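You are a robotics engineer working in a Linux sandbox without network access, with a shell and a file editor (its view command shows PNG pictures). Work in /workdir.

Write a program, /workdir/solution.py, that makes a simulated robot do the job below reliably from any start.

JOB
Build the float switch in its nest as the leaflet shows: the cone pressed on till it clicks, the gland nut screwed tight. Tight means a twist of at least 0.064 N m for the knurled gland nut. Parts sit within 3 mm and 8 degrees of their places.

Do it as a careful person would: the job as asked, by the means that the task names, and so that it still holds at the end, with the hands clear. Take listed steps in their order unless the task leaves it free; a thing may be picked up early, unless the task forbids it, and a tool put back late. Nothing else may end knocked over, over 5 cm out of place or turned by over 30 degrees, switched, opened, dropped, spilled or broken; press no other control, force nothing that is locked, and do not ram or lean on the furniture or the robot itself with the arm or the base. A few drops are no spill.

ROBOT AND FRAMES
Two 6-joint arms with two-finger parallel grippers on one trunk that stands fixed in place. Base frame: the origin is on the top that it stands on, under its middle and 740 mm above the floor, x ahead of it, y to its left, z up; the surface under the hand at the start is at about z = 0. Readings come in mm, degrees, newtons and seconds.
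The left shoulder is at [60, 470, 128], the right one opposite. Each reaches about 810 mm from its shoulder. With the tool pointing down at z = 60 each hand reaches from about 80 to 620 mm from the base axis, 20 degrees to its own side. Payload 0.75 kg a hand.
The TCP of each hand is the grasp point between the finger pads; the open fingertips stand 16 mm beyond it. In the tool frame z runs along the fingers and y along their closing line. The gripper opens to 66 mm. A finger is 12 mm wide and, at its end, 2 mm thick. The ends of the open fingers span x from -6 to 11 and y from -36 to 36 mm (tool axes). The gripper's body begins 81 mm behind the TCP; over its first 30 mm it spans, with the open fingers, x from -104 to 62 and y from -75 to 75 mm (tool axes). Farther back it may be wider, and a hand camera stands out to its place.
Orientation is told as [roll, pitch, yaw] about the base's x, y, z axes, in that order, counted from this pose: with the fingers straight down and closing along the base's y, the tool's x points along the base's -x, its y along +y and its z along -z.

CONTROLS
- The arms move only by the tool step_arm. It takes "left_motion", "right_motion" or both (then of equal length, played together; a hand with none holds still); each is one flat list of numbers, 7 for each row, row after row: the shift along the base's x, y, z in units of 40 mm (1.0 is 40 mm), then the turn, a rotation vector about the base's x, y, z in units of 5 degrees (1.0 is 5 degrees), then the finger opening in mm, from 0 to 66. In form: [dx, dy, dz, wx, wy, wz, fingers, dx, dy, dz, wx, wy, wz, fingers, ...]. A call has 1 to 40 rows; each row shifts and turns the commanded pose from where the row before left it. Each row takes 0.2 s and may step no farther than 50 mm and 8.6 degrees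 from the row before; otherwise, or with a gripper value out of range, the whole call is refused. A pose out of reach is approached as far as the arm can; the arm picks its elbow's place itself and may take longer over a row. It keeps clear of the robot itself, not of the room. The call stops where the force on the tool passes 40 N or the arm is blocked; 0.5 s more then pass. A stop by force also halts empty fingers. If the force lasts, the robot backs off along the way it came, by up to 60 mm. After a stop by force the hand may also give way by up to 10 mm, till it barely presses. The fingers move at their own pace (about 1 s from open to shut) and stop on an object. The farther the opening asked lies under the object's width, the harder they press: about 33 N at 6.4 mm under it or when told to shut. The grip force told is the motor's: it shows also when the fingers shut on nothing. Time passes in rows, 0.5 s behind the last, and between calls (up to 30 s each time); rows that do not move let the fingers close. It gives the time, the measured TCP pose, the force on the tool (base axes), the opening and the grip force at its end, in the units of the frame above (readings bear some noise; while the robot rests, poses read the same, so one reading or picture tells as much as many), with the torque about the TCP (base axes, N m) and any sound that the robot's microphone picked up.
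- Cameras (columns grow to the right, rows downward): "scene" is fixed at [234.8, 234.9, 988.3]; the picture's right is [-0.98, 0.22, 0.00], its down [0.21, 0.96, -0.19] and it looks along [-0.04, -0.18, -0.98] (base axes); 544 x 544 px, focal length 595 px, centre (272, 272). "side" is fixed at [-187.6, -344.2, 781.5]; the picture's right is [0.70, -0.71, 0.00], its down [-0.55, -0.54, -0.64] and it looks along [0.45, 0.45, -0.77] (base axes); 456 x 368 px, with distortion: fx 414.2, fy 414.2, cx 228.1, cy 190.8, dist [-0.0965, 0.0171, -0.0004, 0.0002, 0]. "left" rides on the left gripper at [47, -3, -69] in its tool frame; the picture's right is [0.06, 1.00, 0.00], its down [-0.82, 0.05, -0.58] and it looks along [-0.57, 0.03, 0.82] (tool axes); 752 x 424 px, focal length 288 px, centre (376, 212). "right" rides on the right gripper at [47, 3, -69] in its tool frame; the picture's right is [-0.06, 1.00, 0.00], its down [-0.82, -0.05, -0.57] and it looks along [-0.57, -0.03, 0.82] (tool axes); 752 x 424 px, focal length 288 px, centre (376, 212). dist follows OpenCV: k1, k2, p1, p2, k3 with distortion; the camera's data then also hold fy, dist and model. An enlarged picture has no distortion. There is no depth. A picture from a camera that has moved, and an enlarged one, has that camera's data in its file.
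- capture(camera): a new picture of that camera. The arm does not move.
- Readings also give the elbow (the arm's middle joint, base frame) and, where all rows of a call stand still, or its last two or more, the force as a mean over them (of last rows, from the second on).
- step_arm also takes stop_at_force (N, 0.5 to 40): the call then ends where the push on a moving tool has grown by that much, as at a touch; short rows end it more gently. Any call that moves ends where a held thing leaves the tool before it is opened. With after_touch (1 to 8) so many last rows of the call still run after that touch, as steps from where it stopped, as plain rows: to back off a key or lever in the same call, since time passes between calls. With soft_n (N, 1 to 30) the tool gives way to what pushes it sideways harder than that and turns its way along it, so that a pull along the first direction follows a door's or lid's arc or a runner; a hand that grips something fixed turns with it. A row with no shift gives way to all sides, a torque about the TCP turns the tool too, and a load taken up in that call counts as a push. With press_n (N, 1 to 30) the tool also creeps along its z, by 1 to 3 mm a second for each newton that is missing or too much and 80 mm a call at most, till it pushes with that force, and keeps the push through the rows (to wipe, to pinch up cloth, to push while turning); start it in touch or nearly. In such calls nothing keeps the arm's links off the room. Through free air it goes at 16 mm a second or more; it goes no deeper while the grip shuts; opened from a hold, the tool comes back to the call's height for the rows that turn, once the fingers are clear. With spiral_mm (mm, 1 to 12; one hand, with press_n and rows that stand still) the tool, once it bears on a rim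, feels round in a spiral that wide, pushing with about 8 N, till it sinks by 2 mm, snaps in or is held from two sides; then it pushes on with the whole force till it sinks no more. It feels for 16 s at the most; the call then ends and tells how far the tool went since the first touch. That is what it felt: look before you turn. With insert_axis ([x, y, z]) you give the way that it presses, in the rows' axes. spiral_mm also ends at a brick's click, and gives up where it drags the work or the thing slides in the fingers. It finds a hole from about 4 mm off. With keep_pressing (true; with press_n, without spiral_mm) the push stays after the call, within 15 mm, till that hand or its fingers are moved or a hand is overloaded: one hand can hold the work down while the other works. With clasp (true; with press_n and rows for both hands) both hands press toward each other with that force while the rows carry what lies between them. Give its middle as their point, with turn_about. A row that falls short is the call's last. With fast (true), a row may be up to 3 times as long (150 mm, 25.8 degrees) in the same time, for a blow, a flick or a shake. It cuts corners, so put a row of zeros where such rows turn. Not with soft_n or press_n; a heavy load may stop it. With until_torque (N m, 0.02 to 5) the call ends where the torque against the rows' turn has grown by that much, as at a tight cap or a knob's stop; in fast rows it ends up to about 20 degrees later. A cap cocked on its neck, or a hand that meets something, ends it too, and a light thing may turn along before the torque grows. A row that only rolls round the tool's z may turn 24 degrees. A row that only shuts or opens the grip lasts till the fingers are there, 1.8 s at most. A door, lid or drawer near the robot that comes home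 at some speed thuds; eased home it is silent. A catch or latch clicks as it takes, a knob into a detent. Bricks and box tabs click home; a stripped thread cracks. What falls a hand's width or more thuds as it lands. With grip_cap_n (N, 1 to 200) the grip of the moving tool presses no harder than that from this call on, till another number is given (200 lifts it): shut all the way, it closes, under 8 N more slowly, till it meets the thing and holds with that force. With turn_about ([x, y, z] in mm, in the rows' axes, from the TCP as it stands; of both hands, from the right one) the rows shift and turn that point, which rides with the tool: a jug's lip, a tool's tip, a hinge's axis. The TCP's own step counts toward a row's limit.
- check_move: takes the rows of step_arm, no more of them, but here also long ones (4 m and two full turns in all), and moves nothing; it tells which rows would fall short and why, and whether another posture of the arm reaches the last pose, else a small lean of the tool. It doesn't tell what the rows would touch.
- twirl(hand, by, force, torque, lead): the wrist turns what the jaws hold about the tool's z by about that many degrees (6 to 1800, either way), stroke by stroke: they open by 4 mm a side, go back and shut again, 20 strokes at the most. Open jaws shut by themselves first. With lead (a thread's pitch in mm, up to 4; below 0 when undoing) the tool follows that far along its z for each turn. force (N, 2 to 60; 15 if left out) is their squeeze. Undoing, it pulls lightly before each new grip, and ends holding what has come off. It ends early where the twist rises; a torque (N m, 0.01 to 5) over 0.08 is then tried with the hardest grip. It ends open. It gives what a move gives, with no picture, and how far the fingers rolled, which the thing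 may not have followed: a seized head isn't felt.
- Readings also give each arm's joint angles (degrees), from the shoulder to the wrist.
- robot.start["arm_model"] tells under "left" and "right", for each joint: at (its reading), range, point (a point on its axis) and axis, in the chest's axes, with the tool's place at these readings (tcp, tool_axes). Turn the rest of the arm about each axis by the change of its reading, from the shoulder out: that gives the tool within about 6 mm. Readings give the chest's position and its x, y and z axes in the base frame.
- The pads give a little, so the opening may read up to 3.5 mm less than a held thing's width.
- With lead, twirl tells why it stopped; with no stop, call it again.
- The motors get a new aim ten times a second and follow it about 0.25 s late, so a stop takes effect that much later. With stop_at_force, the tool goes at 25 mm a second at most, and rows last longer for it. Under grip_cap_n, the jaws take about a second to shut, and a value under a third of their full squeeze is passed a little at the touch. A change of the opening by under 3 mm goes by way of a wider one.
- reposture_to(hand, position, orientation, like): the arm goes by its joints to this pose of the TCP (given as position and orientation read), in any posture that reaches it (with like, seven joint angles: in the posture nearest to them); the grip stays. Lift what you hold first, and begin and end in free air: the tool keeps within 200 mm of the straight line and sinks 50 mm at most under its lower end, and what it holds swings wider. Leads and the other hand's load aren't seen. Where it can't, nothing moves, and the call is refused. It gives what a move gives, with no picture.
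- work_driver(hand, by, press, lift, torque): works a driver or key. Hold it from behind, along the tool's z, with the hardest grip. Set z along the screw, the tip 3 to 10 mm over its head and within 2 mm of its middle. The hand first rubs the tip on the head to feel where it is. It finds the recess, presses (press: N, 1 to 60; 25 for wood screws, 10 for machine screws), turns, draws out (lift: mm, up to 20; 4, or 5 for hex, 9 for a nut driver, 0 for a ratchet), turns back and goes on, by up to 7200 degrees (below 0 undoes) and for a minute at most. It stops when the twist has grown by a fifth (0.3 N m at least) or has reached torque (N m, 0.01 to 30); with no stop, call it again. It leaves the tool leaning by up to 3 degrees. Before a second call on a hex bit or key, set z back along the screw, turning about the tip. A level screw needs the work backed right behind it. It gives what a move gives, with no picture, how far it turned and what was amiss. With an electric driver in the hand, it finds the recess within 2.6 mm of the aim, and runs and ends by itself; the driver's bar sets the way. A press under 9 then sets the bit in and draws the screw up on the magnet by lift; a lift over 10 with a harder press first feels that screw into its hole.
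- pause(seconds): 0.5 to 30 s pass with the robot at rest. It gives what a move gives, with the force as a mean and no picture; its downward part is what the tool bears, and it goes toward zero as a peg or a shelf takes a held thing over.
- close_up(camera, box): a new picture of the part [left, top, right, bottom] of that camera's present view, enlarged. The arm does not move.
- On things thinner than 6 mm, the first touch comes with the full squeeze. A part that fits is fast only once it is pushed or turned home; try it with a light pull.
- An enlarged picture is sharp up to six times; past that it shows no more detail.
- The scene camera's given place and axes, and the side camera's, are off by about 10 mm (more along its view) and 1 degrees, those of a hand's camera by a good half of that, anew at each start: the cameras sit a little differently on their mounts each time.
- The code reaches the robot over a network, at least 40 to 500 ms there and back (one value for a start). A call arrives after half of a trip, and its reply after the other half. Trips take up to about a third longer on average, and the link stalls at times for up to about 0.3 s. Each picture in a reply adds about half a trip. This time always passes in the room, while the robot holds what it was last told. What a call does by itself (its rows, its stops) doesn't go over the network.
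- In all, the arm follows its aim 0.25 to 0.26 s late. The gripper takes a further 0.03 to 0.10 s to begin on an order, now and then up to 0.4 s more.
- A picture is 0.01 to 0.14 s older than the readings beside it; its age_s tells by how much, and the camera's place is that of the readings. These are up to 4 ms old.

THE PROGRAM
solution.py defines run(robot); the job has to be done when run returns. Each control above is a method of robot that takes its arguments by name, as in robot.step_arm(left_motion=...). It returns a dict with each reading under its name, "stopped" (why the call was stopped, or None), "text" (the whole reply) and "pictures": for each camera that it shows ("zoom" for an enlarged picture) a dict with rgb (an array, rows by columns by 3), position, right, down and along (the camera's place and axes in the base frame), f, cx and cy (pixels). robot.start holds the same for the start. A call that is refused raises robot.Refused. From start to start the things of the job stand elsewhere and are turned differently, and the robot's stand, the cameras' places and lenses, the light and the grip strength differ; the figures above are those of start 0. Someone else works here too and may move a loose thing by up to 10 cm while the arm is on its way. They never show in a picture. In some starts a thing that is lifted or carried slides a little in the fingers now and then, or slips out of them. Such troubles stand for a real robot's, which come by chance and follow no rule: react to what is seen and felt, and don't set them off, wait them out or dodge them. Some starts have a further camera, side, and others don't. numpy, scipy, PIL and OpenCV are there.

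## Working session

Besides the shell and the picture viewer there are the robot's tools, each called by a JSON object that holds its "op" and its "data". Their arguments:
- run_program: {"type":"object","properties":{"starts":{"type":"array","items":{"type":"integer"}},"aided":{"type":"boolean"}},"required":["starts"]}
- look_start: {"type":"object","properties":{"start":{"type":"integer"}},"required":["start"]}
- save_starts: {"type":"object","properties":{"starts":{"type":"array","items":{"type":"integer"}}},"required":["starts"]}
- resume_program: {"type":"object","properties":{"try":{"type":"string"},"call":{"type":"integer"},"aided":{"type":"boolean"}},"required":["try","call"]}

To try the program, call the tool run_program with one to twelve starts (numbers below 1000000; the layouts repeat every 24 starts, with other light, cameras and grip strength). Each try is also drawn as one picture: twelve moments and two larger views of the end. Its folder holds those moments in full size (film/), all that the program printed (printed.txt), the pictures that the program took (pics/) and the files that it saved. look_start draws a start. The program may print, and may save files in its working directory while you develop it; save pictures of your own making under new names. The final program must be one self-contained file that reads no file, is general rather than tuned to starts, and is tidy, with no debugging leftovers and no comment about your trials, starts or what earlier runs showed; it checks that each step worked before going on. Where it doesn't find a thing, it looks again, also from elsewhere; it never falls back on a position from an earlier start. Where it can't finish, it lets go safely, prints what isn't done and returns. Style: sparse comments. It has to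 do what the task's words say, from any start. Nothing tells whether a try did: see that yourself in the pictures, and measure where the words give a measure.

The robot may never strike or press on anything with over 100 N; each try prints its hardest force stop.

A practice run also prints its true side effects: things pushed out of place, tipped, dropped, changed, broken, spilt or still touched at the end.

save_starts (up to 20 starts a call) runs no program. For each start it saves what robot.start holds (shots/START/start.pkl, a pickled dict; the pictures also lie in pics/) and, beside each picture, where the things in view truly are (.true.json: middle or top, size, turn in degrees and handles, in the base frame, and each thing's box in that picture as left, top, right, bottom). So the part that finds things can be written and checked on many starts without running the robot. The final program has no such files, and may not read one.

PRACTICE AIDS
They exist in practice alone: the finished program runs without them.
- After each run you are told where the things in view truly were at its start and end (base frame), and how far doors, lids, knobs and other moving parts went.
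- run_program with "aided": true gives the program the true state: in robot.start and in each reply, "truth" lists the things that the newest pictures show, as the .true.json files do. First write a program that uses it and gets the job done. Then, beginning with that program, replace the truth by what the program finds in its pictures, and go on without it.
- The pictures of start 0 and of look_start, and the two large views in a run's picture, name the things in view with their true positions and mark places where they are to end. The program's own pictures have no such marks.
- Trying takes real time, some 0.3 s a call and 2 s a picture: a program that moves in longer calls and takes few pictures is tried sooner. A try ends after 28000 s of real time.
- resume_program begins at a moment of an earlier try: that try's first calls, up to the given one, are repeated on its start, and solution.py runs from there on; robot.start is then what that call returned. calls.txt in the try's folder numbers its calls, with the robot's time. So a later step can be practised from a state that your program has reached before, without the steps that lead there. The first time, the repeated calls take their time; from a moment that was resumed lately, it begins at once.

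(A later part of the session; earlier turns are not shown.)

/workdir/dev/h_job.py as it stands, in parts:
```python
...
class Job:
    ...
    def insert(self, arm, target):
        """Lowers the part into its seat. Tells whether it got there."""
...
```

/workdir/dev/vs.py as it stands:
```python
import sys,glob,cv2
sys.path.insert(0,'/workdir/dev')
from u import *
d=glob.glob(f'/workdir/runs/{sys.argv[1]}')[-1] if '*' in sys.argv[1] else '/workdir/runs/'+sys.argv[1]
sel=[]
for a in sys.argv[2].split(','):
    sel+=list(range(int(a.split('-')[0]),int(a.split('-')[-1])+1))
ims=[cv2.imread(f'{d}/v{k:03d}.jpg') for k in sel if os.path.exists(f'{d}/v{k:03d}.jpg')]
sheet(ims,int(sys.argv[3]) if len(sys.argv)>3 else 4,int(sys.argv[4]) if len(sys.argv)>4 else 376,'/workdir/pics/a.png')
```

```bash
cd /workdir; grep -n "" runs/034_start8/log.txt | sed -n '/== (gasket)/,$p' | cut -c1-200 | head -120
```

```text
154:== (gasket) #135 t203
155:choose(gasket, [  54.25 -119.11    0.  ], True) -> ((right, 0.87, -0.21), 30.59)  #135(+0) t203
156:travel(right, [  53.05 -120.53   78.79]) -> None miss [ 0.53  2.45 -1.91 -0.86 -0.05 -0.81] stance [ 91.23 347.2   80.7  -40.42 -12.63] #136(+1) t212
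157:   [43] gasket sup 0.48 n 398 loc 0.83 at [  54.92 -118.98   -0.53] tilt [ 0.16 -0.08] yaw 5
158:settle([  53.63 -120.29   31.33], 2.00) -> None miss [ 0.52 -0.7  -0.46] [-0.35 -0.06  0.23] #139(+2) t215
159:   [44] gasket sup 0.41 n 484 loc 0.84 at [  55.19 -119.45   -0.04] tilt [-0.03 -0.18] yaw 5
160:settle([  54.02 -120.72   28.74], 1.20) -> None miss [ 1.06  0.02 -0.72] [ 0.04 -0.1   0.11] #141(+1) t216
161:settle([  54.02 -120.72   18.74], 0.90) -> None miss [-0.25 -0.03  0.92] [ 0.45  0.13 -0.08] #144(+2) t220
162:set_fingers(0) -> None gap 58.8 sq 32.7 F [1.7 0.2 4.8] z 17.7 #145(+1) t221
163:pick(gasket) -> True gap 58.8 offsets [ 1.58 -0.17 -0.14 -3.48 -0.15  0.41] #146(+11) t223
164:== (right) #146 t223
165:travel(right, [123.76 -59.7  120.77]) -> None miss [ 0.41  0.1   0.39 -0.12 -0.51 -0.18] stance [ 81.22 415.17 120.38   3.75 -11.81] #147(+1) t227
166:   [45] gasket sup 0.55 n 510 loc 0.00 at [ 2.11  0.22 17.67] tilt [-12.18  -0.24] yaw -135
167:   [45] cup sup 0.81 n 372 loc 0.00 at [123.26 -57.5    8.23] tilt [0.05 0.08] yaw 145
168:landmark(right, ., gasket, [124.04 -57.82  42.2 ]) -> [123.3  -57.43  42.39]  #148(+0) t227
169:settle([123.27 -59.13 120.93], 1.50, [ 2.1   0.21 17.7 ], 4) -> None miss [-0.63  0.24  0.66] [ 0.39 -0.36 -0.29] #148(+0) t227
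170:settle([123.27 -59.13  79.43], 1.00, [ 2.1   0.21 17.7 ], 2) -> None miss [ 0.67 -0.03  0.82] [ 0.09  0.19 -0.37] #150(+2) t230
171:   [46] gasket sup 0.55 n 483 loc 0.00 at [ 2.11  0.2  17.71] tilt [-12.22  -0.33] yaw -135
172:   [46] cup sup 0.75 n 277 loc 0.00 at [123.26 -57.44   7.99] tilt [0.09 0.33] yaw 145
173:landmark(right, ., gasket, [123.3  -57.43  42.39]) -> [123.34 -57.15  42.19]  #151(+0) t230
174:settle([123.28 -58.87  79.25], 0.45, [ 2.11  0.2  17.71], 2.50) -> None miss [ 0.07 -0.33  0.78] [ 0.23  0.11 -0.28] #151(+0) t230
175:line_up(right, [123.3  -57.43  42.39]) -> [123.34 -57.15  42.19] gap 58.8 F [-1.6 -9.7 -1.6] foot [123.27 -56.83  60.71] tilt [-0.11  0.23] #151(+3) t230
176:bear(3) -> True z 67.1 F [ 0.   0.4 22.5] Mz 0.08 q6 -4 lag [-0.01 -1.61  0.49 -0.12 -0.37  0.26] #154(+1) t236
177:bear(8) -> True z 67.0 F [ 1.2  0.9 23.6] Mz 0.03 q6 -4 lag [-0.03 -2.07  0.88 -0.13 -0.01 -0.13] #155(+1) t237
178:bear(0) -> True z 67.2 F [ 0.6  0.4 14. ] Mz 0.07 q6 -4 lag [-0.02 -0.58 -0.15 -0.08 -0.49  0.01] #156(+1) t238
179:   [47] gasket sup 0.57 n 187 loc 0.00 at [ 2.63  0.08 17.8 ] tilt [-23.5   -0.36] yaw -132
180:insert(right, [123.34 -57.15  42.19]) -> False gap 58.4 F [ 0.6  0.4 14. ] foot [124.06 -56.47  49.39] tilt [ 1. 11.] #157(+6) t238
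181:   [48] gasket sup 0.51 n 361 loc 0.00 at [ 3.05  0.18 17.24] tilt [-25.87  -0.43] yaw -132
182:   [48] cup sup 0.37 n 414 loc 0.00 at [123.36 -59.29  10.94] tilt [0.11 0.08] yaw 145
183:landmark(right, ., gasket, [123.34 -57.15  42.19]) -> [123.46 -59.23  44.7 ]  #159(+0) t240
184:settle([123.02 -64.35 122.33], 1.50, [ 2.9   0.14 17.36], 4) -> None miss [ 1.26 -0.39  0.52] [-0.06 -0.39 -0.12] #160(+1) t243
185:settle([123.02 -64.35  80.83], 1.00, [ 2.9   0.14 17.36], 2) -> None miss [-0.54  0.13 -0.43] [-0.35  0.03  0.14] #162(+2) t246
186:   [49] gasket sup 0.40 n 504 loc 0.00 at [ 2.98  0.14 17.29] tilt [-25.81  -0.46] yaw -132
187:   [49] cup sup 0.16 n 336 loc 0.00 at [124.92 -55.69  11.16] tilt [0.07 0.08] yaw 145
188:   [49] nest sup 0.60 n 243 loc 0.00 at [124.56 -57.57  -0.03] tilt [0.03 0.11] yaw 135
189:landmark(right, ., gasket, [123.46 -59.23  44.7 ]) -> [124.57 -57.53  42.18]  #163(+0) t246
190:settle([124.12 -62.64  78.27], 0.50, [ 2.97  0.14 17.31], 2) -> None miss [ 0.05 -0.19  0.15] [0.38 0.08 0.28] #166(+3) t249
191:   [50] gasket sup 0.42 n 473 loc 0.00 at [ 2.98  0.14 17.27] tilt [-25.8   -0.49] yaw -132
192:   [50] cup sup 0.19 n 329 loc 0.00 at [123.   -56.62   6.89] tilt [ 0.05 -0.26] yaw 145
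193:   [50] nest sup 0.63 n 243 loc 0.00 at [124.48 -57.67  -0.06] tilt [0.02 0.09] yaw 135
194:landmark(right, ., gasket, [124.57 -57.53  42.18]) -> [124.49 -57.64  42.15]  #167(+0) t249
195:settle([124.04 -62.73  78.21], 0.45, [ 2.99  0.15 17.27], 2.50) -> None miss [ 0.14 -0.37  0.07] [ 0.49 -0.23  0.2 ] #170(+3) t253
196:line_up(right, [123.46 -59.23  44.7 ]) -> [124.49 -57.64  42.15] gap 58.8 F [-1.3  1.5  4.1] foot [124.34 -57.27  61.38] tilt [0.24 0.49] #170(+11) t253
197:bear(3) -> True z 74.4 F [-2.7 -5.6 28.9] Mz 0.0 q6 -8 lag [-0.5  -3.18  0.88 -0.68  0.5  -0.09] #176(+1) t262
198:bear(8) -> True z 70.5 F [-3.3 -6.9 31.1] Mz 0.05 q6 -7 lag [-0.54 -3.73  0.89 -0.4   0.48 -0.14] #177(+1) t263
199:bear(0) -> True z 70.3 F [ -5.7 -15.1  22.3] Mz 0.1 q6 -8 lag [-0.51 -2.63  0.05 -0.48 -0.78  0.13] #178(+1) t264
200:   [51] gasket sup 0.46 n 296 loc 0.00 at [ 2.22  0.04 13.21] tilt [-29.82  -1.44] yaw -129
201:insert(right, [124.49 -57.64  42.15]) -> False gap 58.8 F [ -5.7 -15.1  22.3] foot [124.93 -53.53  57.68] tilt [1.18 2.55] #179(+9) t264
202:   [52] gasket sup 0.44 n 396 loc 0.00 at [ 2.2   0.02 12.73] tilt [-29.05  -1.53] yaw -129
203:   [52] cup sup 0.19 n 312 loc 0.00 at [125.41 -55.88   8.63] tilt [-0.07  0.05] yaw 145
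204:   [52] nest sup 0.61 n 248 loc 0.00 at [125.11 -57.25  -0.56] tilt [ 0.06 -0.1 ] yaw 135
205:landmark(right, ., gasket, [124.49 -57.64  42.15]) -> [125.13 -57.29  41.72]  #181(+0) t266
206:settle([124.54 -61.81 114.62], 1.50, [ 2.25  0.03 12.73], 4) -> None miss [ 0.36 -0.46 -0.85] [-0.21  0.2  -0.24] #184(+3) t271
207:settle([124.54 -61.81  73.12], 1.00, [ 2.25  0.03 12.73], 2) -> None miss [-0.13 -0.62  0.46] [ 0.14  0.08 -0.05] #186(+2) t274
208:   [53] gasket sup 0.43 n 422 loc 0.00 at [ 2.15  0.   12.69] tilt [-27.39  -1.44] yaw -130
209:   [53] cup sup 0.17 n 354 loc 0.00 at [126.1  -53.26   8.9 ] tilt [-0.04  0.22] yaw 145
210:   [53] nest sup 0.61 n 241 loc 0.00 at [124.63 -57.29  -0.39] tilt [ 0.05 -0.03] yaw 135
211:landmark(right, ., gasket, [125.13 -57.29  41.72]) -> [124.64 -57.3   41.87]  #187(+0) t274
212:settle([124.08 -61.43  73.37], 0.45, [ 2.25  0.01 12.69], 2.50) -> None miss [-0.01  0.78 -0.14] [ 0.14 -0.15  0.02] #194(+7) t282
213:line_up(right, [125.13 -57.29  41.72]) -> [124.64 -57.3   41.87] gap 58.4 F [-4.6 -8.5  1. ] foot [124.65 -58.08  61.31] tilt [0.15 0.14] #194(+13) t282
214:bear(3) -> True z 65.9 F [-5.6 -7.9 29.2] Mz -0.01 q6 -11 lag [-0.59 -3.63  0.91 -0.76  0.48  0.22] #200(+1) t291
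215:bear(8) -> True z 51.5 F [-2.7  3.6 23.4] Mz -0.05 q6 -10 lag [-0.59 -2.77  1.03 -0.17  0.73 -0.71] #201(+1) t293
216:bear(0) -> True z 42.1 F [-4.6 -8.2 21. ] Mz -0.01 q6 -10 lag [-0.64 -1.98 -0.05 -0.17 -0.2  -0.17] #202(+1) t294
217:   [54] gasket sup 0.10 n 36 loc 0.00 at [ 2.24 -0.13 12.32] tilt [-27.64  -1.42] yaw -129
218:insert(right, [124.64 -57.3   41.87]) -> True gap 57.7 F [-4.6 -8.2 21. ] foot [124.77 -56.59  29.85] tilt [ 0.41 -0.7 ] #203(+9) t294
219:set_fingers(64.50) -> None gap 64.8 sq 0.7 F [-2.8 -9.  16.1] z 38.1 #204(+1) t296
220:travel(right, [124.04 -33.82 120.  ]) -> None miss [-0.49  2.01  0.26  0.17 -0.14  0.06] stance [ 81.55 439.03 119.74   8.39   0.17] #206(+1) t302
221:   [55] cup sup 0.63 n 397 loc 0.00 at [123.78 -57.47   7.64] tilt [0.08 0.02] yaw 145
222:landmark(right, ., gasket, [124.04 -57.82  42.2 ]) -> [123.84 -57.45  41.89]  #207(+0) t302
223:   [56] gasket sup 0.35 n 205 loc 0.00 at [126.38 -56.27  40.9 ] tilt [-6.01  1.73] yaw 145
224:travel(right, [148.04 -57.82 120.  ]) -> None miss [ 1.15 -0.49 -0.78  0.18  0.31 -0.51] stance [ 78.11 421.82 120.78 -77.6   -0.3 ] #208(+1) t308
225:   [57] cup sup 0.68 n 414 loc 0.00 at [123.91 -58.18   7.81] tilt [ 0.13 -0.15] yaw 145
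226:landmark(right, ., gasket, [124.04 -57.82  42.2 ]) -> [124.02 -58.31  42.04]  #209(+0) t308
227:   [58] gasket sup 0.51 n 381 loc 0.00 at [124.47 -58.18  49.84] tilt [ 0.51 13.23] yaw 146
228:travel(right, [100.41 -61.99 120.  ]) -> None miss [-1.1  -0.19  0.41 -0.1  -0.78  0.75] stance [ 84.2  410.4  119.59 105.06  -0.75] #210(+1) t316
229:   [59] cup sup 0.63 n 403 loc 0.00 at [122.88 -57.69   7.72] tilt [-0.16  0.03] yaw 145
230:landmark(right, ., gasket, [124.04 -57.82  42.2 ]) -> [122.74 -57.67  41.96]  #211(+0) t316
231:   [60] gasket sup 0.47 n 149 loc 0.00 at [122.63 -55.6   38.6 ] tilt [1.27 2.56] yaw 145
232:inspect(right, gasket) -> False  #211(+6) t316
233:fit_in(right) FAILED the gasket doesn't sit in its place #211 t316
234:add(gasket) FAILED the gasket doesn't sit in its place #211 t316
235:!! Mishap: the gasket doesn't sit in its place. Trying again.
236:set_fingers(66) -> None gap 64.8 sq 0.1 F [-0.8 -9.8 -3. ] z 119.8 #212(+1) t317
237:back_off() -> None  #213(+2) t320
238:== (gasket) #213 t320
239:choose(gasket, [123.94 -55.76  38.84], True) -> ((left, 4.71, 0.00), 35.47)  #213(+0) t320
240:travel(right, [ 276.51 -345.1   340.  ]) -> None miss [ 2.59  1.   -3.54 -0.59  0.88 -0.13] stance [ 30.1  247.26 343.54   0.03  -1.06] #214(+1) t327
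241:travel(left, [129.04 -57.82 150.  ]) -> None miss [ 0.14 -0.62  6.7  -1.    0.2  -0.2 ] stance [-82.55 531.58 143.3   82.76  -0.2 ] #215(+1) t333
242:   [61] fingers sup 0.44 n 217 loc 0.00 at [-0.05  0.08  0.27] tilt [-0.01 -0.14] yaw 0
243:   [62] nest sup 0.25 n 103 loc 0.53 at [ 79.34 -94.63 -16.05] tilt [-0.24 -3.51] yaw 133
244:travel(left, [147.68 -16.88 103.89]) -> None miss [-1.02 -2.88 -3.01 -0.48 -0.04 -0.38] stance [-79.61 491.96 106.9  139.99  23.6 ] #218(+1) t338
245:   [63] nest sup 0.68 n 157 loc 0.55 at [117.88 -64.09  16.87] tilt [2.12 1.92] yaw 132
246:travel(left, [121.84 -54.28 115.  ]) -> None miss [ 1.2   2.88  2.93 -0.15 -0.98  0.71] stance [ -83.44  530.53  112.07 -147.27   -0.74] #221(+2) t351
247:   [64] nest sup 0.63 n 205 loc 0.82 at [115.52 -58.59  -6.3 ] tilt [2.24 1.59] yaw 132
248:travel(left, [122.26 -61.55 180.  ]) -> None miss [-0.22  0.79  0.26  0.61 -0.06  0.09] stance [-83.3  535.9  179.74 -36.78  -0.56] #223(+1) t357
249:   [65] nest sup 0.78 n 249 loc 0.90 at [125.8  -57.92  -1.11] tilt [-0.51  0.29] yaw 135
250:practise(left) -> None  #224(+10) t357
251:choose(gasket, [124.53 -55.02  38.84], True) -> ((left, 4.71, 0.00), 35.54)  #224(+0) t357
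252:travel(left, [124.53 -56.52 116.84]) -> None miss [ 0.34 -0.71 -0.28 -0.11  0.42  0.02] stance [-83.04 529.61 117.11  -6.98   0.11] #225(+1) t361
253:   [66] nest sup 0.67 n 273 loc 0.90 at [124.81 -57.23  -0.74] tilt [0.06 0.5 ] yaw 135
254:settle([124.54 -56.43  69.29], 2.00) -> None miss [ 1.92 -0.3  -0.66] [-0.07 -0.07  0.26] #227(+1) t363
255:   [67] nest sup 0.65 n 169 loc 0.79 at [124.12 -56.9   -0.89] tilt [0.47 0.37] yaw 135
256:settle([124.07 -56.32  66.15], 1.20) -> None miss [-0.65  0.28 -0.85] [-0.04 -0.47 -0.26] #229(+1) t364
257:settle([124.07 -56.32  56.15], 0.90) -> None miss [-0.06 -0.22 -0.31] [-0.05  0.11 -0.12] #231(+1) t367
258:set_fingers(0) -> None gap 57.4 sq 33.0 F [-0.3 14.  -0.1] z 56.7 #232(+1) t368
259:pick(gasket) -> True gap 57.4 offsets [-1.19 -1.41 -1.02  5.    1.11 -6.92] #233(+20) t370
260:== (left) #233 t370
261:travel(left, [124.55 -58.53 121.52]) -> None miss [ 0.49 -0.   -1.49 -0.06  0.01  0.23] stance [-83.09 532.3  123.01  -1.73   0.3 ] #234(+1) t373
262:   [68] gasket sup 0.33 n 482 loc 0.00 at [-0.56  0.09  9.66] tilt [ 9.04 -0.03] yaw -55
263:   [68] cup sup 0.10 n 323 loc 0.00 at [125.13 -59.19   7.82] tilt [ 0.02 -0.06] yaw 145
264:   [68] nest sup 0.54 n 224 loc 0.00 at [124.44 -56.74  -0.84] tilt [0.12 0.07] yaw 135
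265:landmark(left, ., gasket, [124.43 -56.86  42.2 ]) -> [124.48 -56.71  41.49]  #235(+0) t373
266:settle([124.49 -57.69 111.91], 1.50, [-0.56  0.09  9.66], 4) -> None miss [0.59 0.46 0.65] [ 0.02 -0.06 -0.01] #236(+1) t375
267:settle([124.49 -57.69  70.41], 1.00, [-0.56  0.09  9.66], 2) -> None miss [ 0.44 -0.51 -0.13] [ 0.16 -0.13 -0.28] #241(+5) t381
268:   [69] gasket sup 0.44 n 494 loc 0.00 at [-0.5   0.08  4.61] tilt [14.78  0.31] yaw -55
269:   [69] cup sup 0.23 n 312 loc 0.00 at [123.18 -58.09   8.15] tilt [ 0.02 -0.02] yaw 145
270:   [69] nest sup 0.59 n 188 loc 0.00 at [124.72 -56.28  -0.94] tilt [0.08 0.09] yaw 135
271:landmark(left, ., gasket, [124.48 -56.71  41.49]) -> [124.75 -56.25  41.41]  #242(+0) t381
272:settle([124.71 -56.96  65.29], 0.50, [-0.5   0.08  4.61], 2) -> None miss [-0.98 -0.8   2.05] [-0.27  0.18  0.1 ] #249(+7) t389
273:   [70] gasket sup 0.44 n 473 loc 0.00 at [-0.52  0.09  4.55] tilt [14.59  0.49] yaw -55
```

View /workdir/runs/034_start8/film.png

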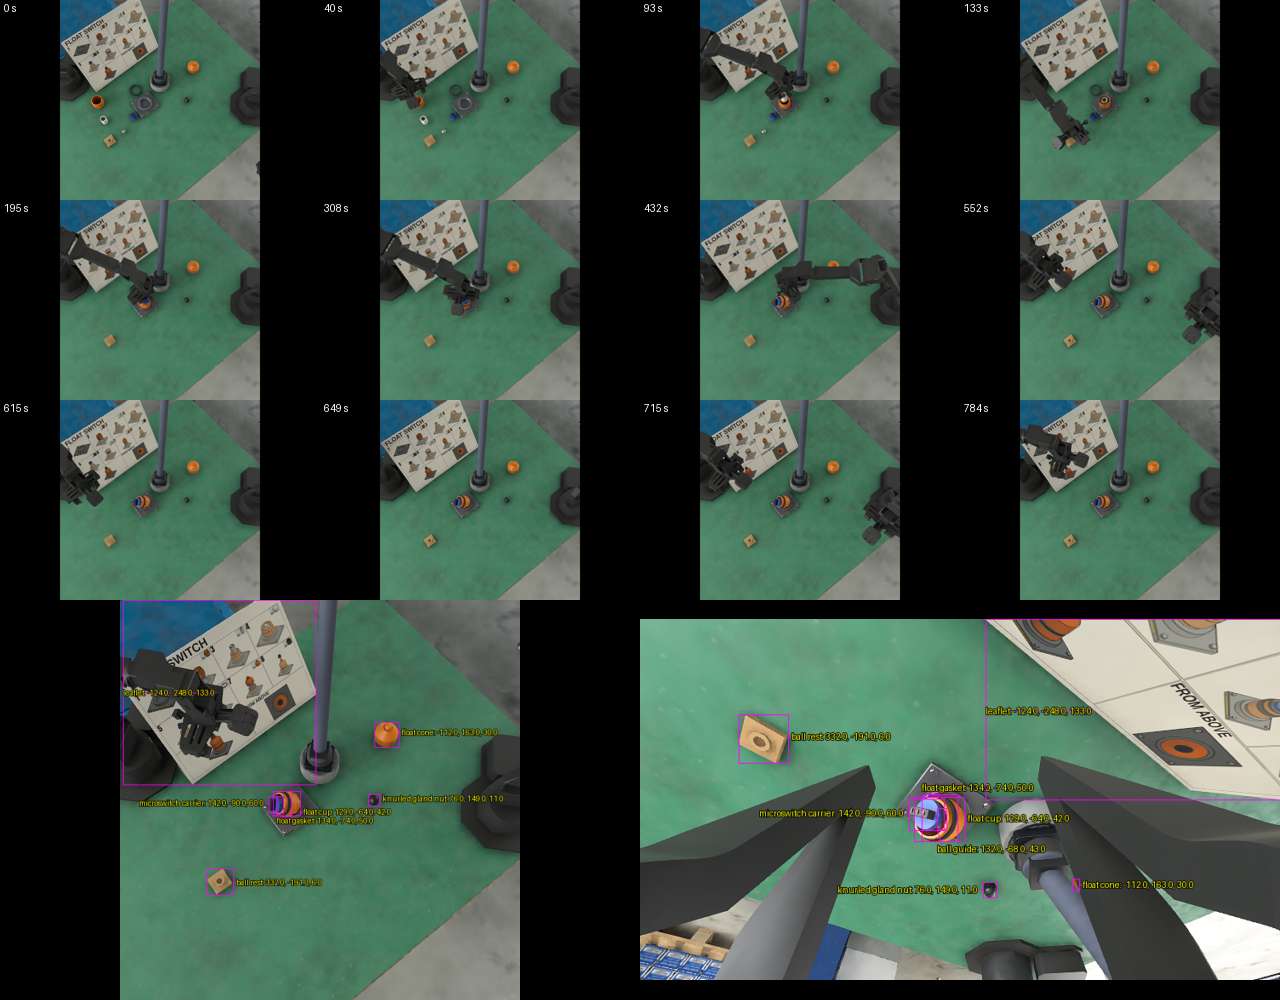

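```bash
cd /workdir; python3 dev/vs.py 034_start8 42-50 3 640; cat dev/b_models.py; grep -n "insert(.*gasket\|gasket sup" runs/03[34]*/log.txt | head -0; for r in runs/03[34]_*; do echo $r; sed -n '/== (gasket)/,/== (cone)/p' $r/log.txt | grep "^choose.*True\|^line_up\|^insert\|^bear" | cut -c1-170; done
```

```text
# ---------------------------------------------------------------- the things (mm, z = 0 at their foot)

SHAPES = {
    "nest": [box("grey", 55, 50, 0, 8), Lathe("grey", [(37, 8), (37, 19.3), (27.1, 19.3), (25.6, 17.8), (25.6, 8)])],
    "cup": [Lathe("orange", [(0, 0), (23.5, 0), (25, 1.5), (25, 14.5), (28, 14.5), (29.5, 16), (29.5, 34.2),
                             (26.3, 34.2), (26.3, 49), (25.3, 50), (23, 50), (23, 16), (14.3, 16), (14.3, 4), (0, 4)])],
    "guide": [Lathe("white", [(10.5, 0), (13, 0), (14, 0.8), (14, 49.2), (13, 50), (10.5, 50)])],
    "ball": [Sphere("steel", 7.4, 13.5)],  # the part of it that doesn't mirror the mat
    "carrier": [Lathe("blue", [(14.3, 0), (19, 0), (19, 10.2), (0, 10.2), (0, 7), (14.3, 7)]),
                box("black", 13.8, 5.45, 10.2, 24.1)],
    "gasket": [Lathe("black", [(27.2, 0), (30, 0), (30, 8), (27.2, 8)])],
    "cone": [Lathe("orange", [(27, 0), (30, 0), (30, 26), (12.5, 49.4), (7.7, 49.4), (7.7, 59.3), (0, 59.3), (0, 45),
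                              (27, 25)])],
    "nut": [Lathe("black", [(8, 0), (12.4, 0), (12.4, 13.5), (10.5, 17.1), (7.5, 19.4), (3.8, 20.6), (0, 21), (0, 12),
                            (8, 12)], smooth=(3, 4, 5))],
    "rest": [box("tan", 22, 22, 0, 12)],
    "mast": [Lathe("grey", [(0, 0), (49.5, 0), (49.5, 40), (44, 46), (0, 46)], smooth=(2, 3))],
}

# tips: the fingertips' height when they grip it; seat, mouth: its foot's height when home, and where it begins to enter
Part = namedtuple("Part", "title radius height tips width opening onto seat mouth")
PARTS = {
    "cup": Part("float cup", 29.5, 50, 38, 52.6, 66, "nest", 8, 19.3),
    "guide": Part("ball guide", 14, 50, 43, 28, 42, "cup", 12, 24),
    "ball": Part("steel ball", 10, 20, 5, 20, 31, "guide", 12, 62),
    "carrier": Part("microswitch carrier", 19, 28, 6, 38, 52, "guide", 55, 62),
    "gasket": Part("gasket", 30, 8, 2, 60, 66, "cup", 42.2, 58),
    "cone": Part("cone", 30, 60, 51, 15.4, 30, "cup", 50, 58),
    "nut": Part("gland nut", 12.5, 22, 7, 24.4, 40, "cone", 100, 109.3),
}

# How things look from afar, in the order of the search: colour, level, inner and outer radius
BLOBS = {"nest": ("grey", 8, 0, 52), "cup": ("orange", 28, 0, 29), "cone": ("orange", 25, 0, 29),
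         "carrier": ("blue", 8, 0, 19), "guide": ("white", 35, 0, 13), "rest": ("tan", 10, 0, 20),
         "nut": ("dark", 10, 0, 11), "gasket": ("dark", 4, 26.5, 30.5), "ball": ("steel", 12, 0, 7)}


def fingers(gap):
    """The two fingers in the tool frame, and the blocks that carry them."""
    solids = []
    for side in (-1, 1):
        corners = [(7.65, 0, 16), (-2.45, 0, 16), (7.65, 1.3, 16), (-2.45, 1.3, 16),
                   (16.4, 4.4, -29), (-18.4, 4.4, -29), (16.4, 21.95, -29), (-18.4, 21.95, -29)]
        root = [(x, y, z) for x, z in ((12, -26), (19, -40), (19, -60), (-20, -29), (-32, -66)) for y in (6, 50)]
        for points, lines in ((corners, ((0, 1), (1, 5), (2, 6))), (root, ())):
            solids.append(Block("black", (np.array(points) + [0, gap / 2, 0]) * [1, side, 1], lines))
    return solids

runs/033_start19
choose(gasket, [ 76.44 183.1    0.  ], True) -> ((left, 3.49, 0.00), 78.83)  #132(+0) t173
line_up(left, [200.13 194.77  42.34]) -> [200.17 195.16  42.28] gap 58.5 F [-2.8  6.9  0.3] foot [200.43 195.52  60.92] tilt [ 0.06 -0.51] #149(+3) t201
insert(left, [200.17 195.16  42.28]) -> True gap 58.5 F [ 1.  -1.3  7.7] foot [200.75 195.26  41.52] tilt [ 0.25 -0.17] #153(+4) t206
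runs/033_start2
choose(gasket, [128.87 227.88   0.  ], True) -> ((left, 2.62, 0.00), 60.94)  #128(+0) t166
choose(gasket, [ 82.47 234.58   0.  ], True) -> ((left, 3.67, 0.00), 76.23)  #138(+0) t183
line_up(left, [197.65 126.75  42.88]) -> [197.29 126.98  42.68] gap 58.6 F [ 2.7 -9.5 -1.4] foot [197.11 126.57  62.61] tilt [0.14 0.55] #154(+5) t207
insert(left, [197.29 126.98  42.68]) -> True gap 58.6 F [-0.3 -3.8 10.1] foot [197.42 127.34  42.61] tilt [-0.38 -0.12] #159(+5) t214
runs/033_start5
choose(gasket, [359.24 223.85   0.  ], True) -> ((left, 0.17, 0.42), 4.65)  #166(+0) t230
choose(gasket, [425.28  24.98   0.  ], True) -> ((right, 4.36, 0.21), 45.83)  #195(+0) t300
line_up(right, [154.36  13.08  42.27]) -> [153.86  13.    42.36] gap 58.8 F [1.5 5.4 4. ] foot [152.7   12.93  61.02] tilt [ 0.32 -0.12] #226(+15) t345
insert(right, [153.86  13.    42.36]) -> True gap 58.8 F [0.6 1.5 8.7] foot [154.    12.23  42.16] tilt [-0.05  0.17] #232(+6) t351
runs/033_start7
choose(gasket, [250.74   0.76   0.  ], True) -> ((right, 0.70, 0.00), 46.96)  #133(+0) t175
line_up(right, [ 99.56 -77.81  42.73]) -> [ 98.87 -77.87  42.5 ] gap 58.9 F [ 1.3 11.8  1. ] foot [ 98.55 -77.92  61.85] tilt [ 0.14 -0.09] #154(+9) t204
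insert(right, [ 98.87 -77.87  42.5 ]) -> True gap 58.9 F [0.3 3.3 8. ] foot [ 98.35 -76.75  42.56] tilt [0.17 0.45] #158(+4) t209
runs/034_start0
choose(gasket, [ 88.61 180.56   0.  ], True) -> ((left, 0.35, 0.00), 58.38)  #218(+0) t313
line_up(left, [125.59 -57.52  42.18]) FAILED the left hand doesn't get to its place #239 t346
choose(gasket, [250.5  -24.93   0.  ], True) -> ((left, 3.84, 0.00), 58.42)  #249(+0) t360
line_up(left, [123.71 -58.13  42.27]) -> [123.62 -58.08  42.08] gap 58.7 F [-2.4 12.8 -2. ] foot [123.53 -57.85  59.9 ] tilt [-0.29 -0.2 ] #288(+19) t408
insert(left, [123.62 -58.08  42.08]) -> True gap 58.7 F [ 0.9 -4.4  7.7] foot [123.75 -56.99  42.45] tilt [-0.23 -0.01] #293(+5) t414
runs/034_start1
choose(gasket, [125.67 301.87   0.  ], True) -> ((left, 5.59, 0.00), 31.37)  #135(+0) t226
choose(gasket, [125.56 301.84   0.  ], True) -> ((left, 5.59, 0.00), 31.35)  #144(+0) t257
line_up(left, [ 99.71 -30.73  43.29]) -> [ 99.69 -30.95  43.23] gap 58.7 F [ 0.3 -2.7  3.2] foot [ 99.54 -31.12  61.95] tilt [-0.2  -0.64] #167(+10) t297
insert(left, [ 99.69 -30.95  43.23]) -> True gap 58.7 F [  0.2 -16.8  -0.3] foot [100.41 -30.53  43.54] tilt [ 0.3  -0.08] #172(+5) t304
runs/034_start3
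choose(gasket, [218.17 136.46   0.  ], True) -> ((left, 1.57, 0.00), 21.96)  #145(+0) t277
line_up(left, [157.24  15.82  42.97]) -> [156.84  16.04  42.96] gap 58.5 F [ 0.6 -0.2  3.1] foot [156.86  15.7   61.4 ] tilt [ 0.5  -0.43] #161(+2) t311
insert(left, [156.84  16.04  42.96]) -> True gap 58.5 F [ 1.4 -1.7  3.9] foot [157.3   16.81  43.47] tilt [-0.22 -0.01] #165(+4) t318
runs/034_start6
choose(gasket, [81.69 63.32  0.  ], True) -> ((right, 1.22, 0.21), 28.29)  #137(+0) t218
line_up(right, [ 82.82 -56.62  42.38]) -> [ 83.33 -56.71  42.13] gap 58.4 F [ -2.2 -10.2  -0.9] foot [ 83.05 -56.61  61.65] tilt [-0.21  0.03] #152(+4) t244
bear(3) -> True z 69.4 F [-0.1 -0.3 22.6] Mz 0.12 q6 97 lag [-0.32 -2.65  1.01 -0.16 -1.69 -0.73] #156(+1) t251
bear(8) -> True z 57.8 F [-1.   6.5 14.5] Mz -0.07 q6 98 lag [-0.55 -1.92  0.89 -0.32 -0.67 -0.75] #157(+1) t253
bear(0) -> True z 57.2 F [ 1.6  0.6 17. ] Mz 0.16 q6 99 lag [-0.41 -1.47  0.44  0.86 -1.53 -0.8 ] #158(+1) t254
insert(right, [ 83.33 -56.71  42.13]) -> True gap 58.4 F [ 1.6  0.6 17. ] foot [ 83.99 -54.36  41.95] tilt [ 0.13 -0.41] #159(+7) t254
runs/034_start8
choose(gasket, [  54.25 -119.11    0.  ], True) -> ((right, 0.87, -0.21), 30.59)  #135(+0) t203
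line_up(right, [123.3  -57.43  42.39]) -> [123.34 -57.15  42.19] gap 58.8 F [-1.6 -9.7 -1.6] foot [123.27 -56.83  60.71] tilt [-0.11  0.23] #151(+3) t230
bear(3) -> True z 67.1 F [ 0.   0.4 22.5] Mz 0.08 q6 -4 lag [-0.01 -1.61  0.49 -0.12 -0.37  0.26] #154(+1) t236
bear(8) -> True z 67.0 F [ 1.2  0.9 23.6] Mz 0.03 q6 -4 lag [-0.03 -2.07  0.88 -0.13 -0.01 -0.13] #155(+1) t237
bear(0) -> True z 67.2 F [ 0.6  0.4 14. ] Mz 0.07 q6 -4 lag [-0.02 -0.58 -0.15 -0.08 -0.49  0.01] #156(+1) t238
insert(right, [123.34 -57.15  42.19]) -> False gap 58.4 F [ 0.6  0.4 14. ] foot [124.06 -56.47  49.39] tilt [ 1. 11.] #157(+6) t238
line_up(right, [123.46 -59.23  44.7 ]) -> [124.49 -57.64  42.15] gap 58.8 F [-1.3  1.5  4.1] foot [124.34 -57.27  61.38] tilt [0.24 0.49] #170(+11) t253
bear(3) -> True z 74.4 F [-2.7 -5.6 28.9] Mz 0.0 q6 -8 lag [-0.5  -3.18  0.88 -0.68  0.5  -0.09] #176(+1) t262
bear(8) -> True z 70.5 F [-3.3 -6.9 31.1] Mz 0.05 q6 -7 lag [-0.54 -3.73  0.89 -0.4   0.48 -0.14] #177(+1) t263
bear(0) -> True z 70.3 F [ -5.7 -15.1  22.3] Mz 0.1 q6 -8 lag [-0.51 -2.63  0.05 -0.48 -0.78  0.13] #178(+1) t264
insert(right, [124.49 -57.64  42.15]) -> False gap 58.8 F [ -5.7 -15.1  22.3] foot [124.93 -53.53  57.68] tilt [1.18 2.55] #179(+9) t264
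line_up(right, [125.13 -57.29  41.72]) -> [124.64 -57.3   41.87] gap 58.4 F [-4.6 -8.5  1. ] foot [124.65 -58.08  61.31] tilt [0.15 0.14] #194(+13) t282
bear(3) -> True z 65.9 F [-5.6 -7.9 29.2] Mz -0.01 q6 -11 lag [-0.59 -3.63  0.91 -0.76  0.48  0.22] #200(+1) t291
bear(8) -> True z 51.5 F [-2.7  3.6 23.4] Mz -0.05 q6 -10 lag [-0.59 -2.77  1.03 -0.17  0.73 -0.71] #201(+1) t293
bear(0) -> True z 42.1 F [-4.6 -8.2 21. ] Mz -0.01 q6 -10 lag [-0.64 -1.98 -0.05 -0.17 -0.2  -0.17] #202(+1) t294
insert(right, [124.64 -57.3   41.87]) -> True gap 57.7 F [-4.6 -8.2 21. ] foot [124.77 -56.59  29.85] tilt [ 0.41 -0.7 ] #203(+9) t294
choose(gasket, [123.94 -55.76  38.84], True) -> ((left, 4.71, 0.00), 35.47)  #213(+0) t320
choose(gasket, [124.53 -55.02  38.84], True) -> ((left, 4.71, 0.00), 35.54)  #224(+0) t357
line_up(left, [124.48 -56.71  41.49]) -> [124.56 -55.97  41.02] gap 57.4 F [ 2.8 13.4  2.5] foot [125.63 -55.56  58.5 ] tilt [-0.27  0.01] #257(+22) t397
bear(3) -> True z 55.0 F [ 4.4  7.6 20.4] Mz 0.01 q6 8 lag [-0.91 -3.39 -0.1  -1.3   0.55  0.24] #263(+1) t407
bear(8) -> True z 40.4 F [ 6.4 -6.4 23.9] Mz -0.06 q6 8 lag [-0.98 -2.6   1.12 -1.2  -0.7  -0.12] #264(+1) t408
bear(0) -> True z 35.5 F [ 5.2  1.5 16.8] Mz -0.13 q6 8 lag [-1.   -1.71 -0.41 -1.05 -0.23 -0.31] #265(+1) t410
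insert(left, [124.56 -55.97  41.02]) -> True gap 56.3 F [ 5.2  1.5 16.8] foot [124.76 -55.24  30.98] tilt [-0.03  0.67] #266(+9) t410
runs/034_start9
choose(gasket, [105.75 164.98   0.  ], True) -> ((left, 3.67, 0.00), 34.17)  #115(+0) t150
line_up(left, [197.08 200.32  42.87]) -> [196.84 199.8   42.57] gap 58.7 F [-1.9  7.  -1. ] foot [196.83 199.7   62.31] tilt [ 0.12 -0.47] #131(+6) t176
insert(left, [196.84 199.8   42.57]) -> True gap 58.7 F [ 0.6 -2.5  8.4] foot [196.59 200.36  42.69] tilt [ 0.01 -0.67] #135(+4) t181
```

View /workdir/pics/a.png

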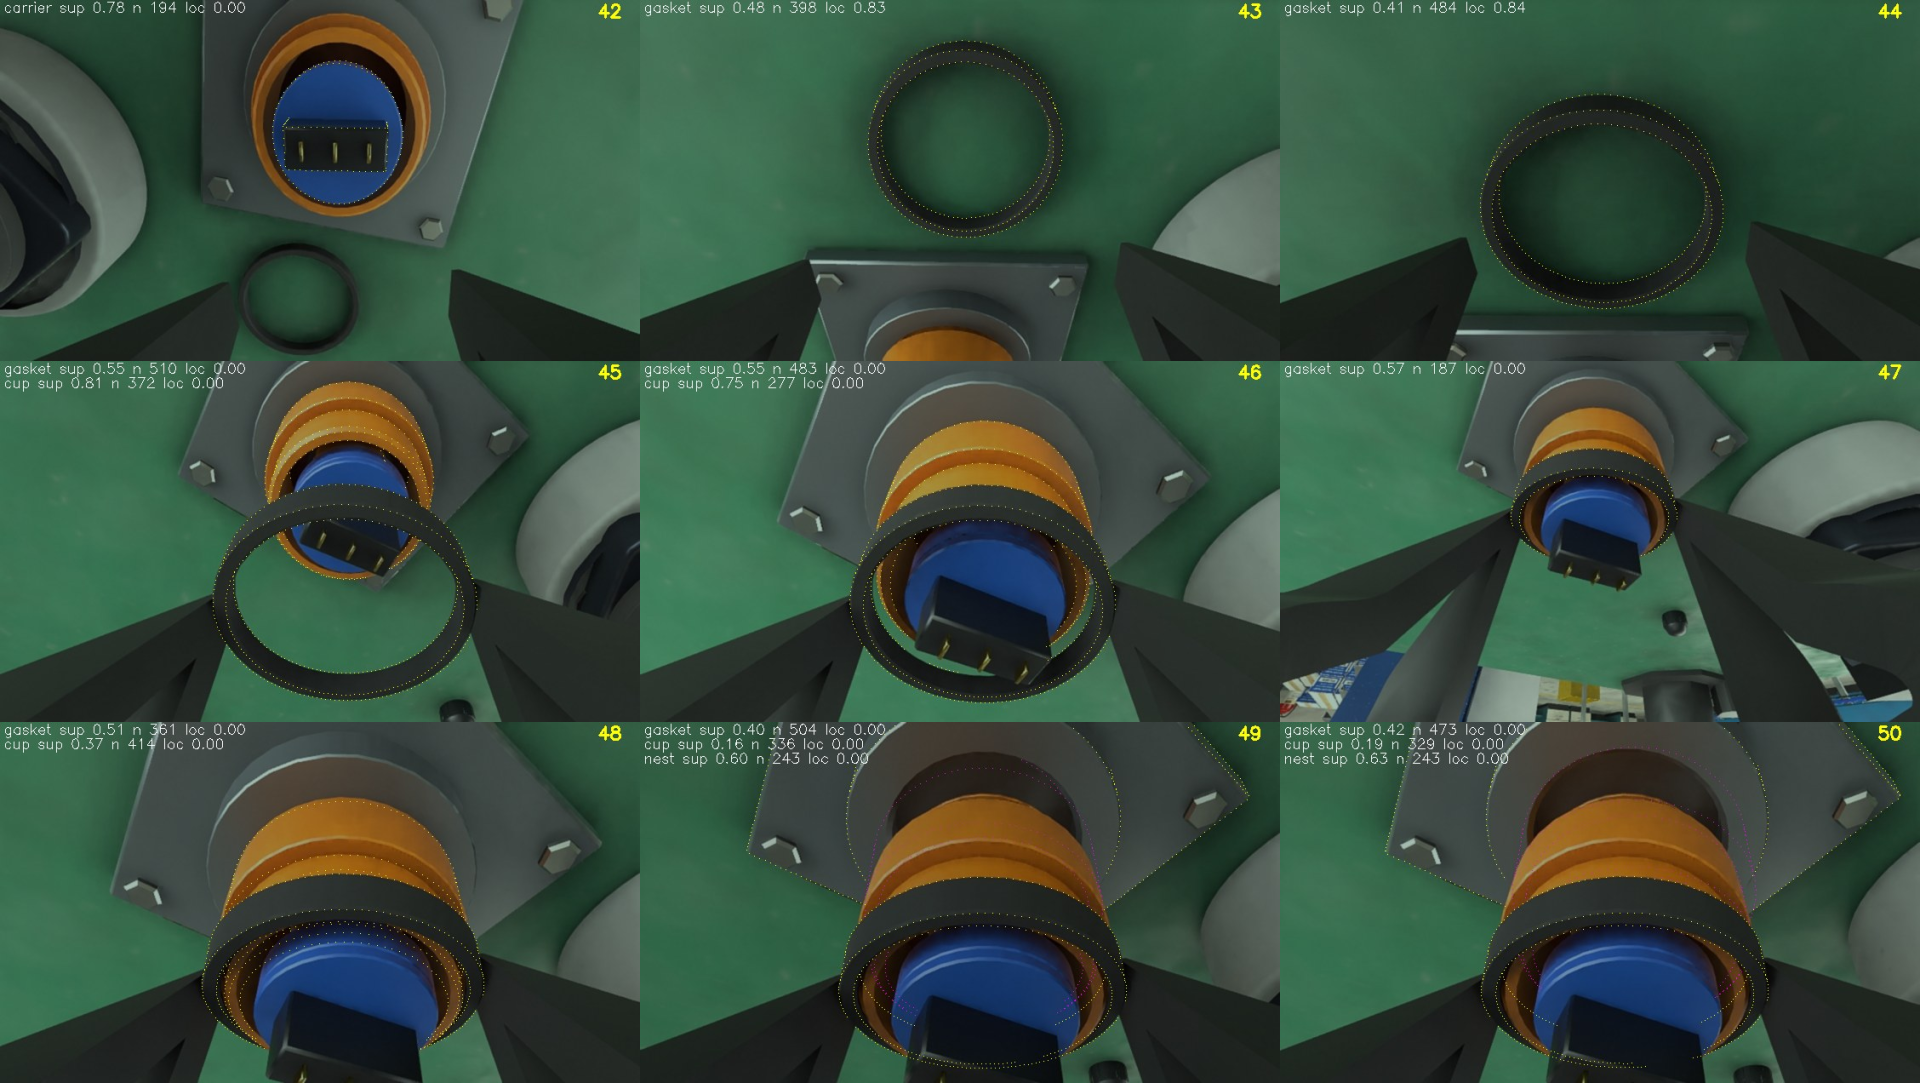

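```bash
cd /workdir; grep -c "insert.*False" runs/02[5-9]*/log.txt runs/03*/log.txt | grep -v ":0"; sed -n '/== (nut)/,$p' runs/034_start6/log.txt | cut -c1-190 | head -50
```

```text
runs/025_start15/log.txt:2
runs/025_start4/log.txt:1
runs/034_start8/log.txt:2
== (nut) #203 t325
choose(nut, [147.51 213.03   0.  ], True) -> ((left, 0.00, 0.00), 50.41)  #203(+0) t325
travel(right, [ 309.9 -470.   280. ]) -> None miss [ 1.29  0.58  0.29 -0.31  1.57  0.21] stance [ -0.13 248.71 279.71  -0.07  -1.57] #204(+1) t335
travel(left, [122.75 -20.44 139.93]) -> None miss [ 1.35 -4.74  6.53 -1.5  -0.36 -0.3 ] stance [-82.78 489.58 133.4  -56.91 -23.3 ] #205(+1) t341
   [57] fingers sup 0.61 n 216 loc 0.00 at [-0.01  0.08  0.28] tilt [ 0.13 -0.17] yaw 0
   [58] nest sup 0.44 n 145 loc 0.84 at [ 66.79 -76.66   0.16] tilt [-1.35  0.6 ] yaw 47
travel(left, [129.73 -54.13 103.89]) -> None miss [-0.28  1.39  1.84  0.51  0.63 -0.5 ] stance [-82.4  530.18 102.05  82.9   23.37] #208(+1) t350
   [59] nest sup 0.16 n 286 loc 0.26 at [ 87.99 -56.75   0.07] tilt [0.13 0.02] yaw 45
travel(left, [113.89   0.31  94.25]) -> None miss [-0.65 -1.36 -2.82 -0.16  0.88  0.  ] stance [-83.35 471.51  97.07 143.34  33.42] #210(+1) t355
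   [60] nest sup 0.51 n 288 loc 0.33 at [ 97.22 -39.24  -0.69] tilt [ 0.03 -0.32] yaw 45
travel(left, [ 81.31 -49.65 180.  ]) -> None miss [ 3.93  1.78  6.22 -1.61 -1.62  1.27] stance [ -88.08  521.72  173.78 -163.17   -2.06] #213(+2) t368
   [61] nest sup 0.08 n 243 loc 0.28 at [ 97.72 -50.72  -0.3 ] tilt [ 0.17 -0.09] yaw 46
travel(left, [ 84.73 -59.04 140.  ]) -> None miss [-0.88 -1.64 -0.08  0.87 -0.36  0.44] stance [-87.21 528.03 140.08  16.76  -0.7 ] #215(+1) t376
   [62] nest sup 0.07 n 199 loc 0.37 at [ 82.44 -49.62   0.47] tilt [-0.24 -0.06] yaw 44
travel(left, [ 86.24 -50.52 210.  ]) -> None miss [ 1.09  1.74 -0.28 -0.29  0.56 -0.08] stance [-87.23 522.87 210.28 137.31  -0.59] #217(+1) t383
   [63] nest sup 0.00 n 0 loc 0.24 at [ 92.36 -69.01   0.  ] tilt [0. 0.] yaw 44
practise(left) FAILED the left hand's camera doesn't make out the nest #218 t383
pick(nut) FAILED the left hand's camera doesn't make out the nest #218 t383
add(nut) FAILED the left hand's camera doesn't make out the nest #218 t383
!! Mishap: the left hand's camera doesn't make out the nest. Trying again.
set_fingers(66.00) -> None gap 66.0 sq 0.1 F [-0.7 18.6 -8. ] z 210.5 #219(+1) t385
back_off() -> None  #219(+1) t385
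== (nut) #219 t385
choose(nut, [148.14 212.84   0.  ], True) -> ((left, 0.00, 0.00), 50.83)  #219(+0) t385
travel(left, [123.15 -20.68 139.93]) -> None miss [-0.1  -7.76 -0.4  -0.08 -0.29 -1.28] stance [-82.53 487.05 140.33 -56.19 -24.17] #220(+1) t393
   [64] fingers sup 0.70 n 216 loc 0.00 at [ 0.14 -0.03  0.14] tilt [ 0.46 -0.26] yaw 0
   [65] nest sup 0.34 n 246 loc 0.65 at [ 77.63 -60.1   -0.45] tilt [ 1.46 -1.29] yaw 46
travel(left, [130.15 -54.31 103.89]) -> None miss [ 0.62  2.52  3.82  0.35  0.34 -0.1 ] stance [-82.47 531.41 100.06  82.57  23.66] #223(+1) t402
   [66] nest sup 0.20 n 226 loc 0.27 at [ 84.75 -55.72  -0.28] tilt [-0.07  0.04] yaw 43
travel(left, [114.31   0.13  94.25]) -> None miss [-1.29 -2.52 -4.7  -0.37  0.73 -0.27] stance [-83.2  470.66  98.95 143.47  33.31] #225(+1) t407
   [67] nest sup 0.65 n 298 loc 0.78 at [ 85.03 -46.46   0.07] tilt [ 0.  -0.5] yaw 42
travel(left, [ 81.69 -50.   180.  ]) -> None miss [ 5.25  2.33  6.99 -0.97 -1.85  1.85] stance [ -88.19  522.59  173.01 -163.64   -1.52] #228(+2) t420
   [68] nest sup 0.07 n 250 loc 0.28 at [ 98.94 -51.67   0.47] tilt [0.01 0.03] yaw 44
travel(left, [ 85.11 -59.4  140.  ]) -> None miss [-0.18 -1.38  2.54 -0.02 -0.34  0.62] stance [-87.25 528.63 137.46  16.63   0.13] #230(+1) t428
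   [69] nest sup 0.07 n 202 loc 0.39 at [ 90.67 -41.2    0.1 ] tilt [ 0.03 -0.02] yaw 44
travel(left, [ 86.61 -50.87 210.  ]) -> None miss [ 0.8   1.35 -1.6   0.24  0.58 -0.02] stance [-87.16 522.86 211.6  137.17  -0.19] #232(+1) t435
   [70] nest sup 0.00 n 0 loc 0.22 at [ 89.67 -69.7    0.  ] tilt [0. 0.] yaw 43
practise(left) FAILED the left hand's camera doesn't make out the nest #233 t435
pick(nut) FAILED the left hand's camera doesn't make out the nest #233 t435
add(nut) FAILED the left hand's camera doesn't make out the nest #233 t435
!! Mishap: the left hand's camera doesn't make out the nest. Trying again.
set_fingers(66.00) -> None gap 66.0 sq 0.1 F [ 0.3 13.7 -4.8] z 211.7 #234(+1) t437
back_off() -> None  #234(+1) t437
== (nut) #234 t437
choose(nut, [148.72 212.61   0.  ], True) -> ((left, 0.00, 0.00), 51.32)  #234(+0) t437
travel(left, [123.52 -21.03 139.93]) -> None miss [-0.08 -4.49 -1.09 -0.2  -0.55 -1.05] stance [-82.54 490.69 141.02 -56.41 -24.29] #235(+1) t445
   [71] fingers sup 0.74 n 216 loc 0.00 at [ 0.15 -0.02  0.1 ] tilt [ 0.41 -0.32] yaw 0
   [72] nest sup 0.23 n 237 loc 0.51 at [ 74.99 -64.39  -0.86] tilt [ 0.38 -0.6 ] yaw 45
travel(left, [146.31 -54.76  94.25]) -> None miss [ 1.01  0.48  5.51  0.04  0.35 -0.3 ] stance [-80.77 532.13  88.75  81.06  33.65] #238(+1) t454
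   [73] nest sup 0.27 n 418 loc 0.34 at [ 97.54 -39.13   0.  ] tilt [ 0.19 -0.14] yaw 43
```

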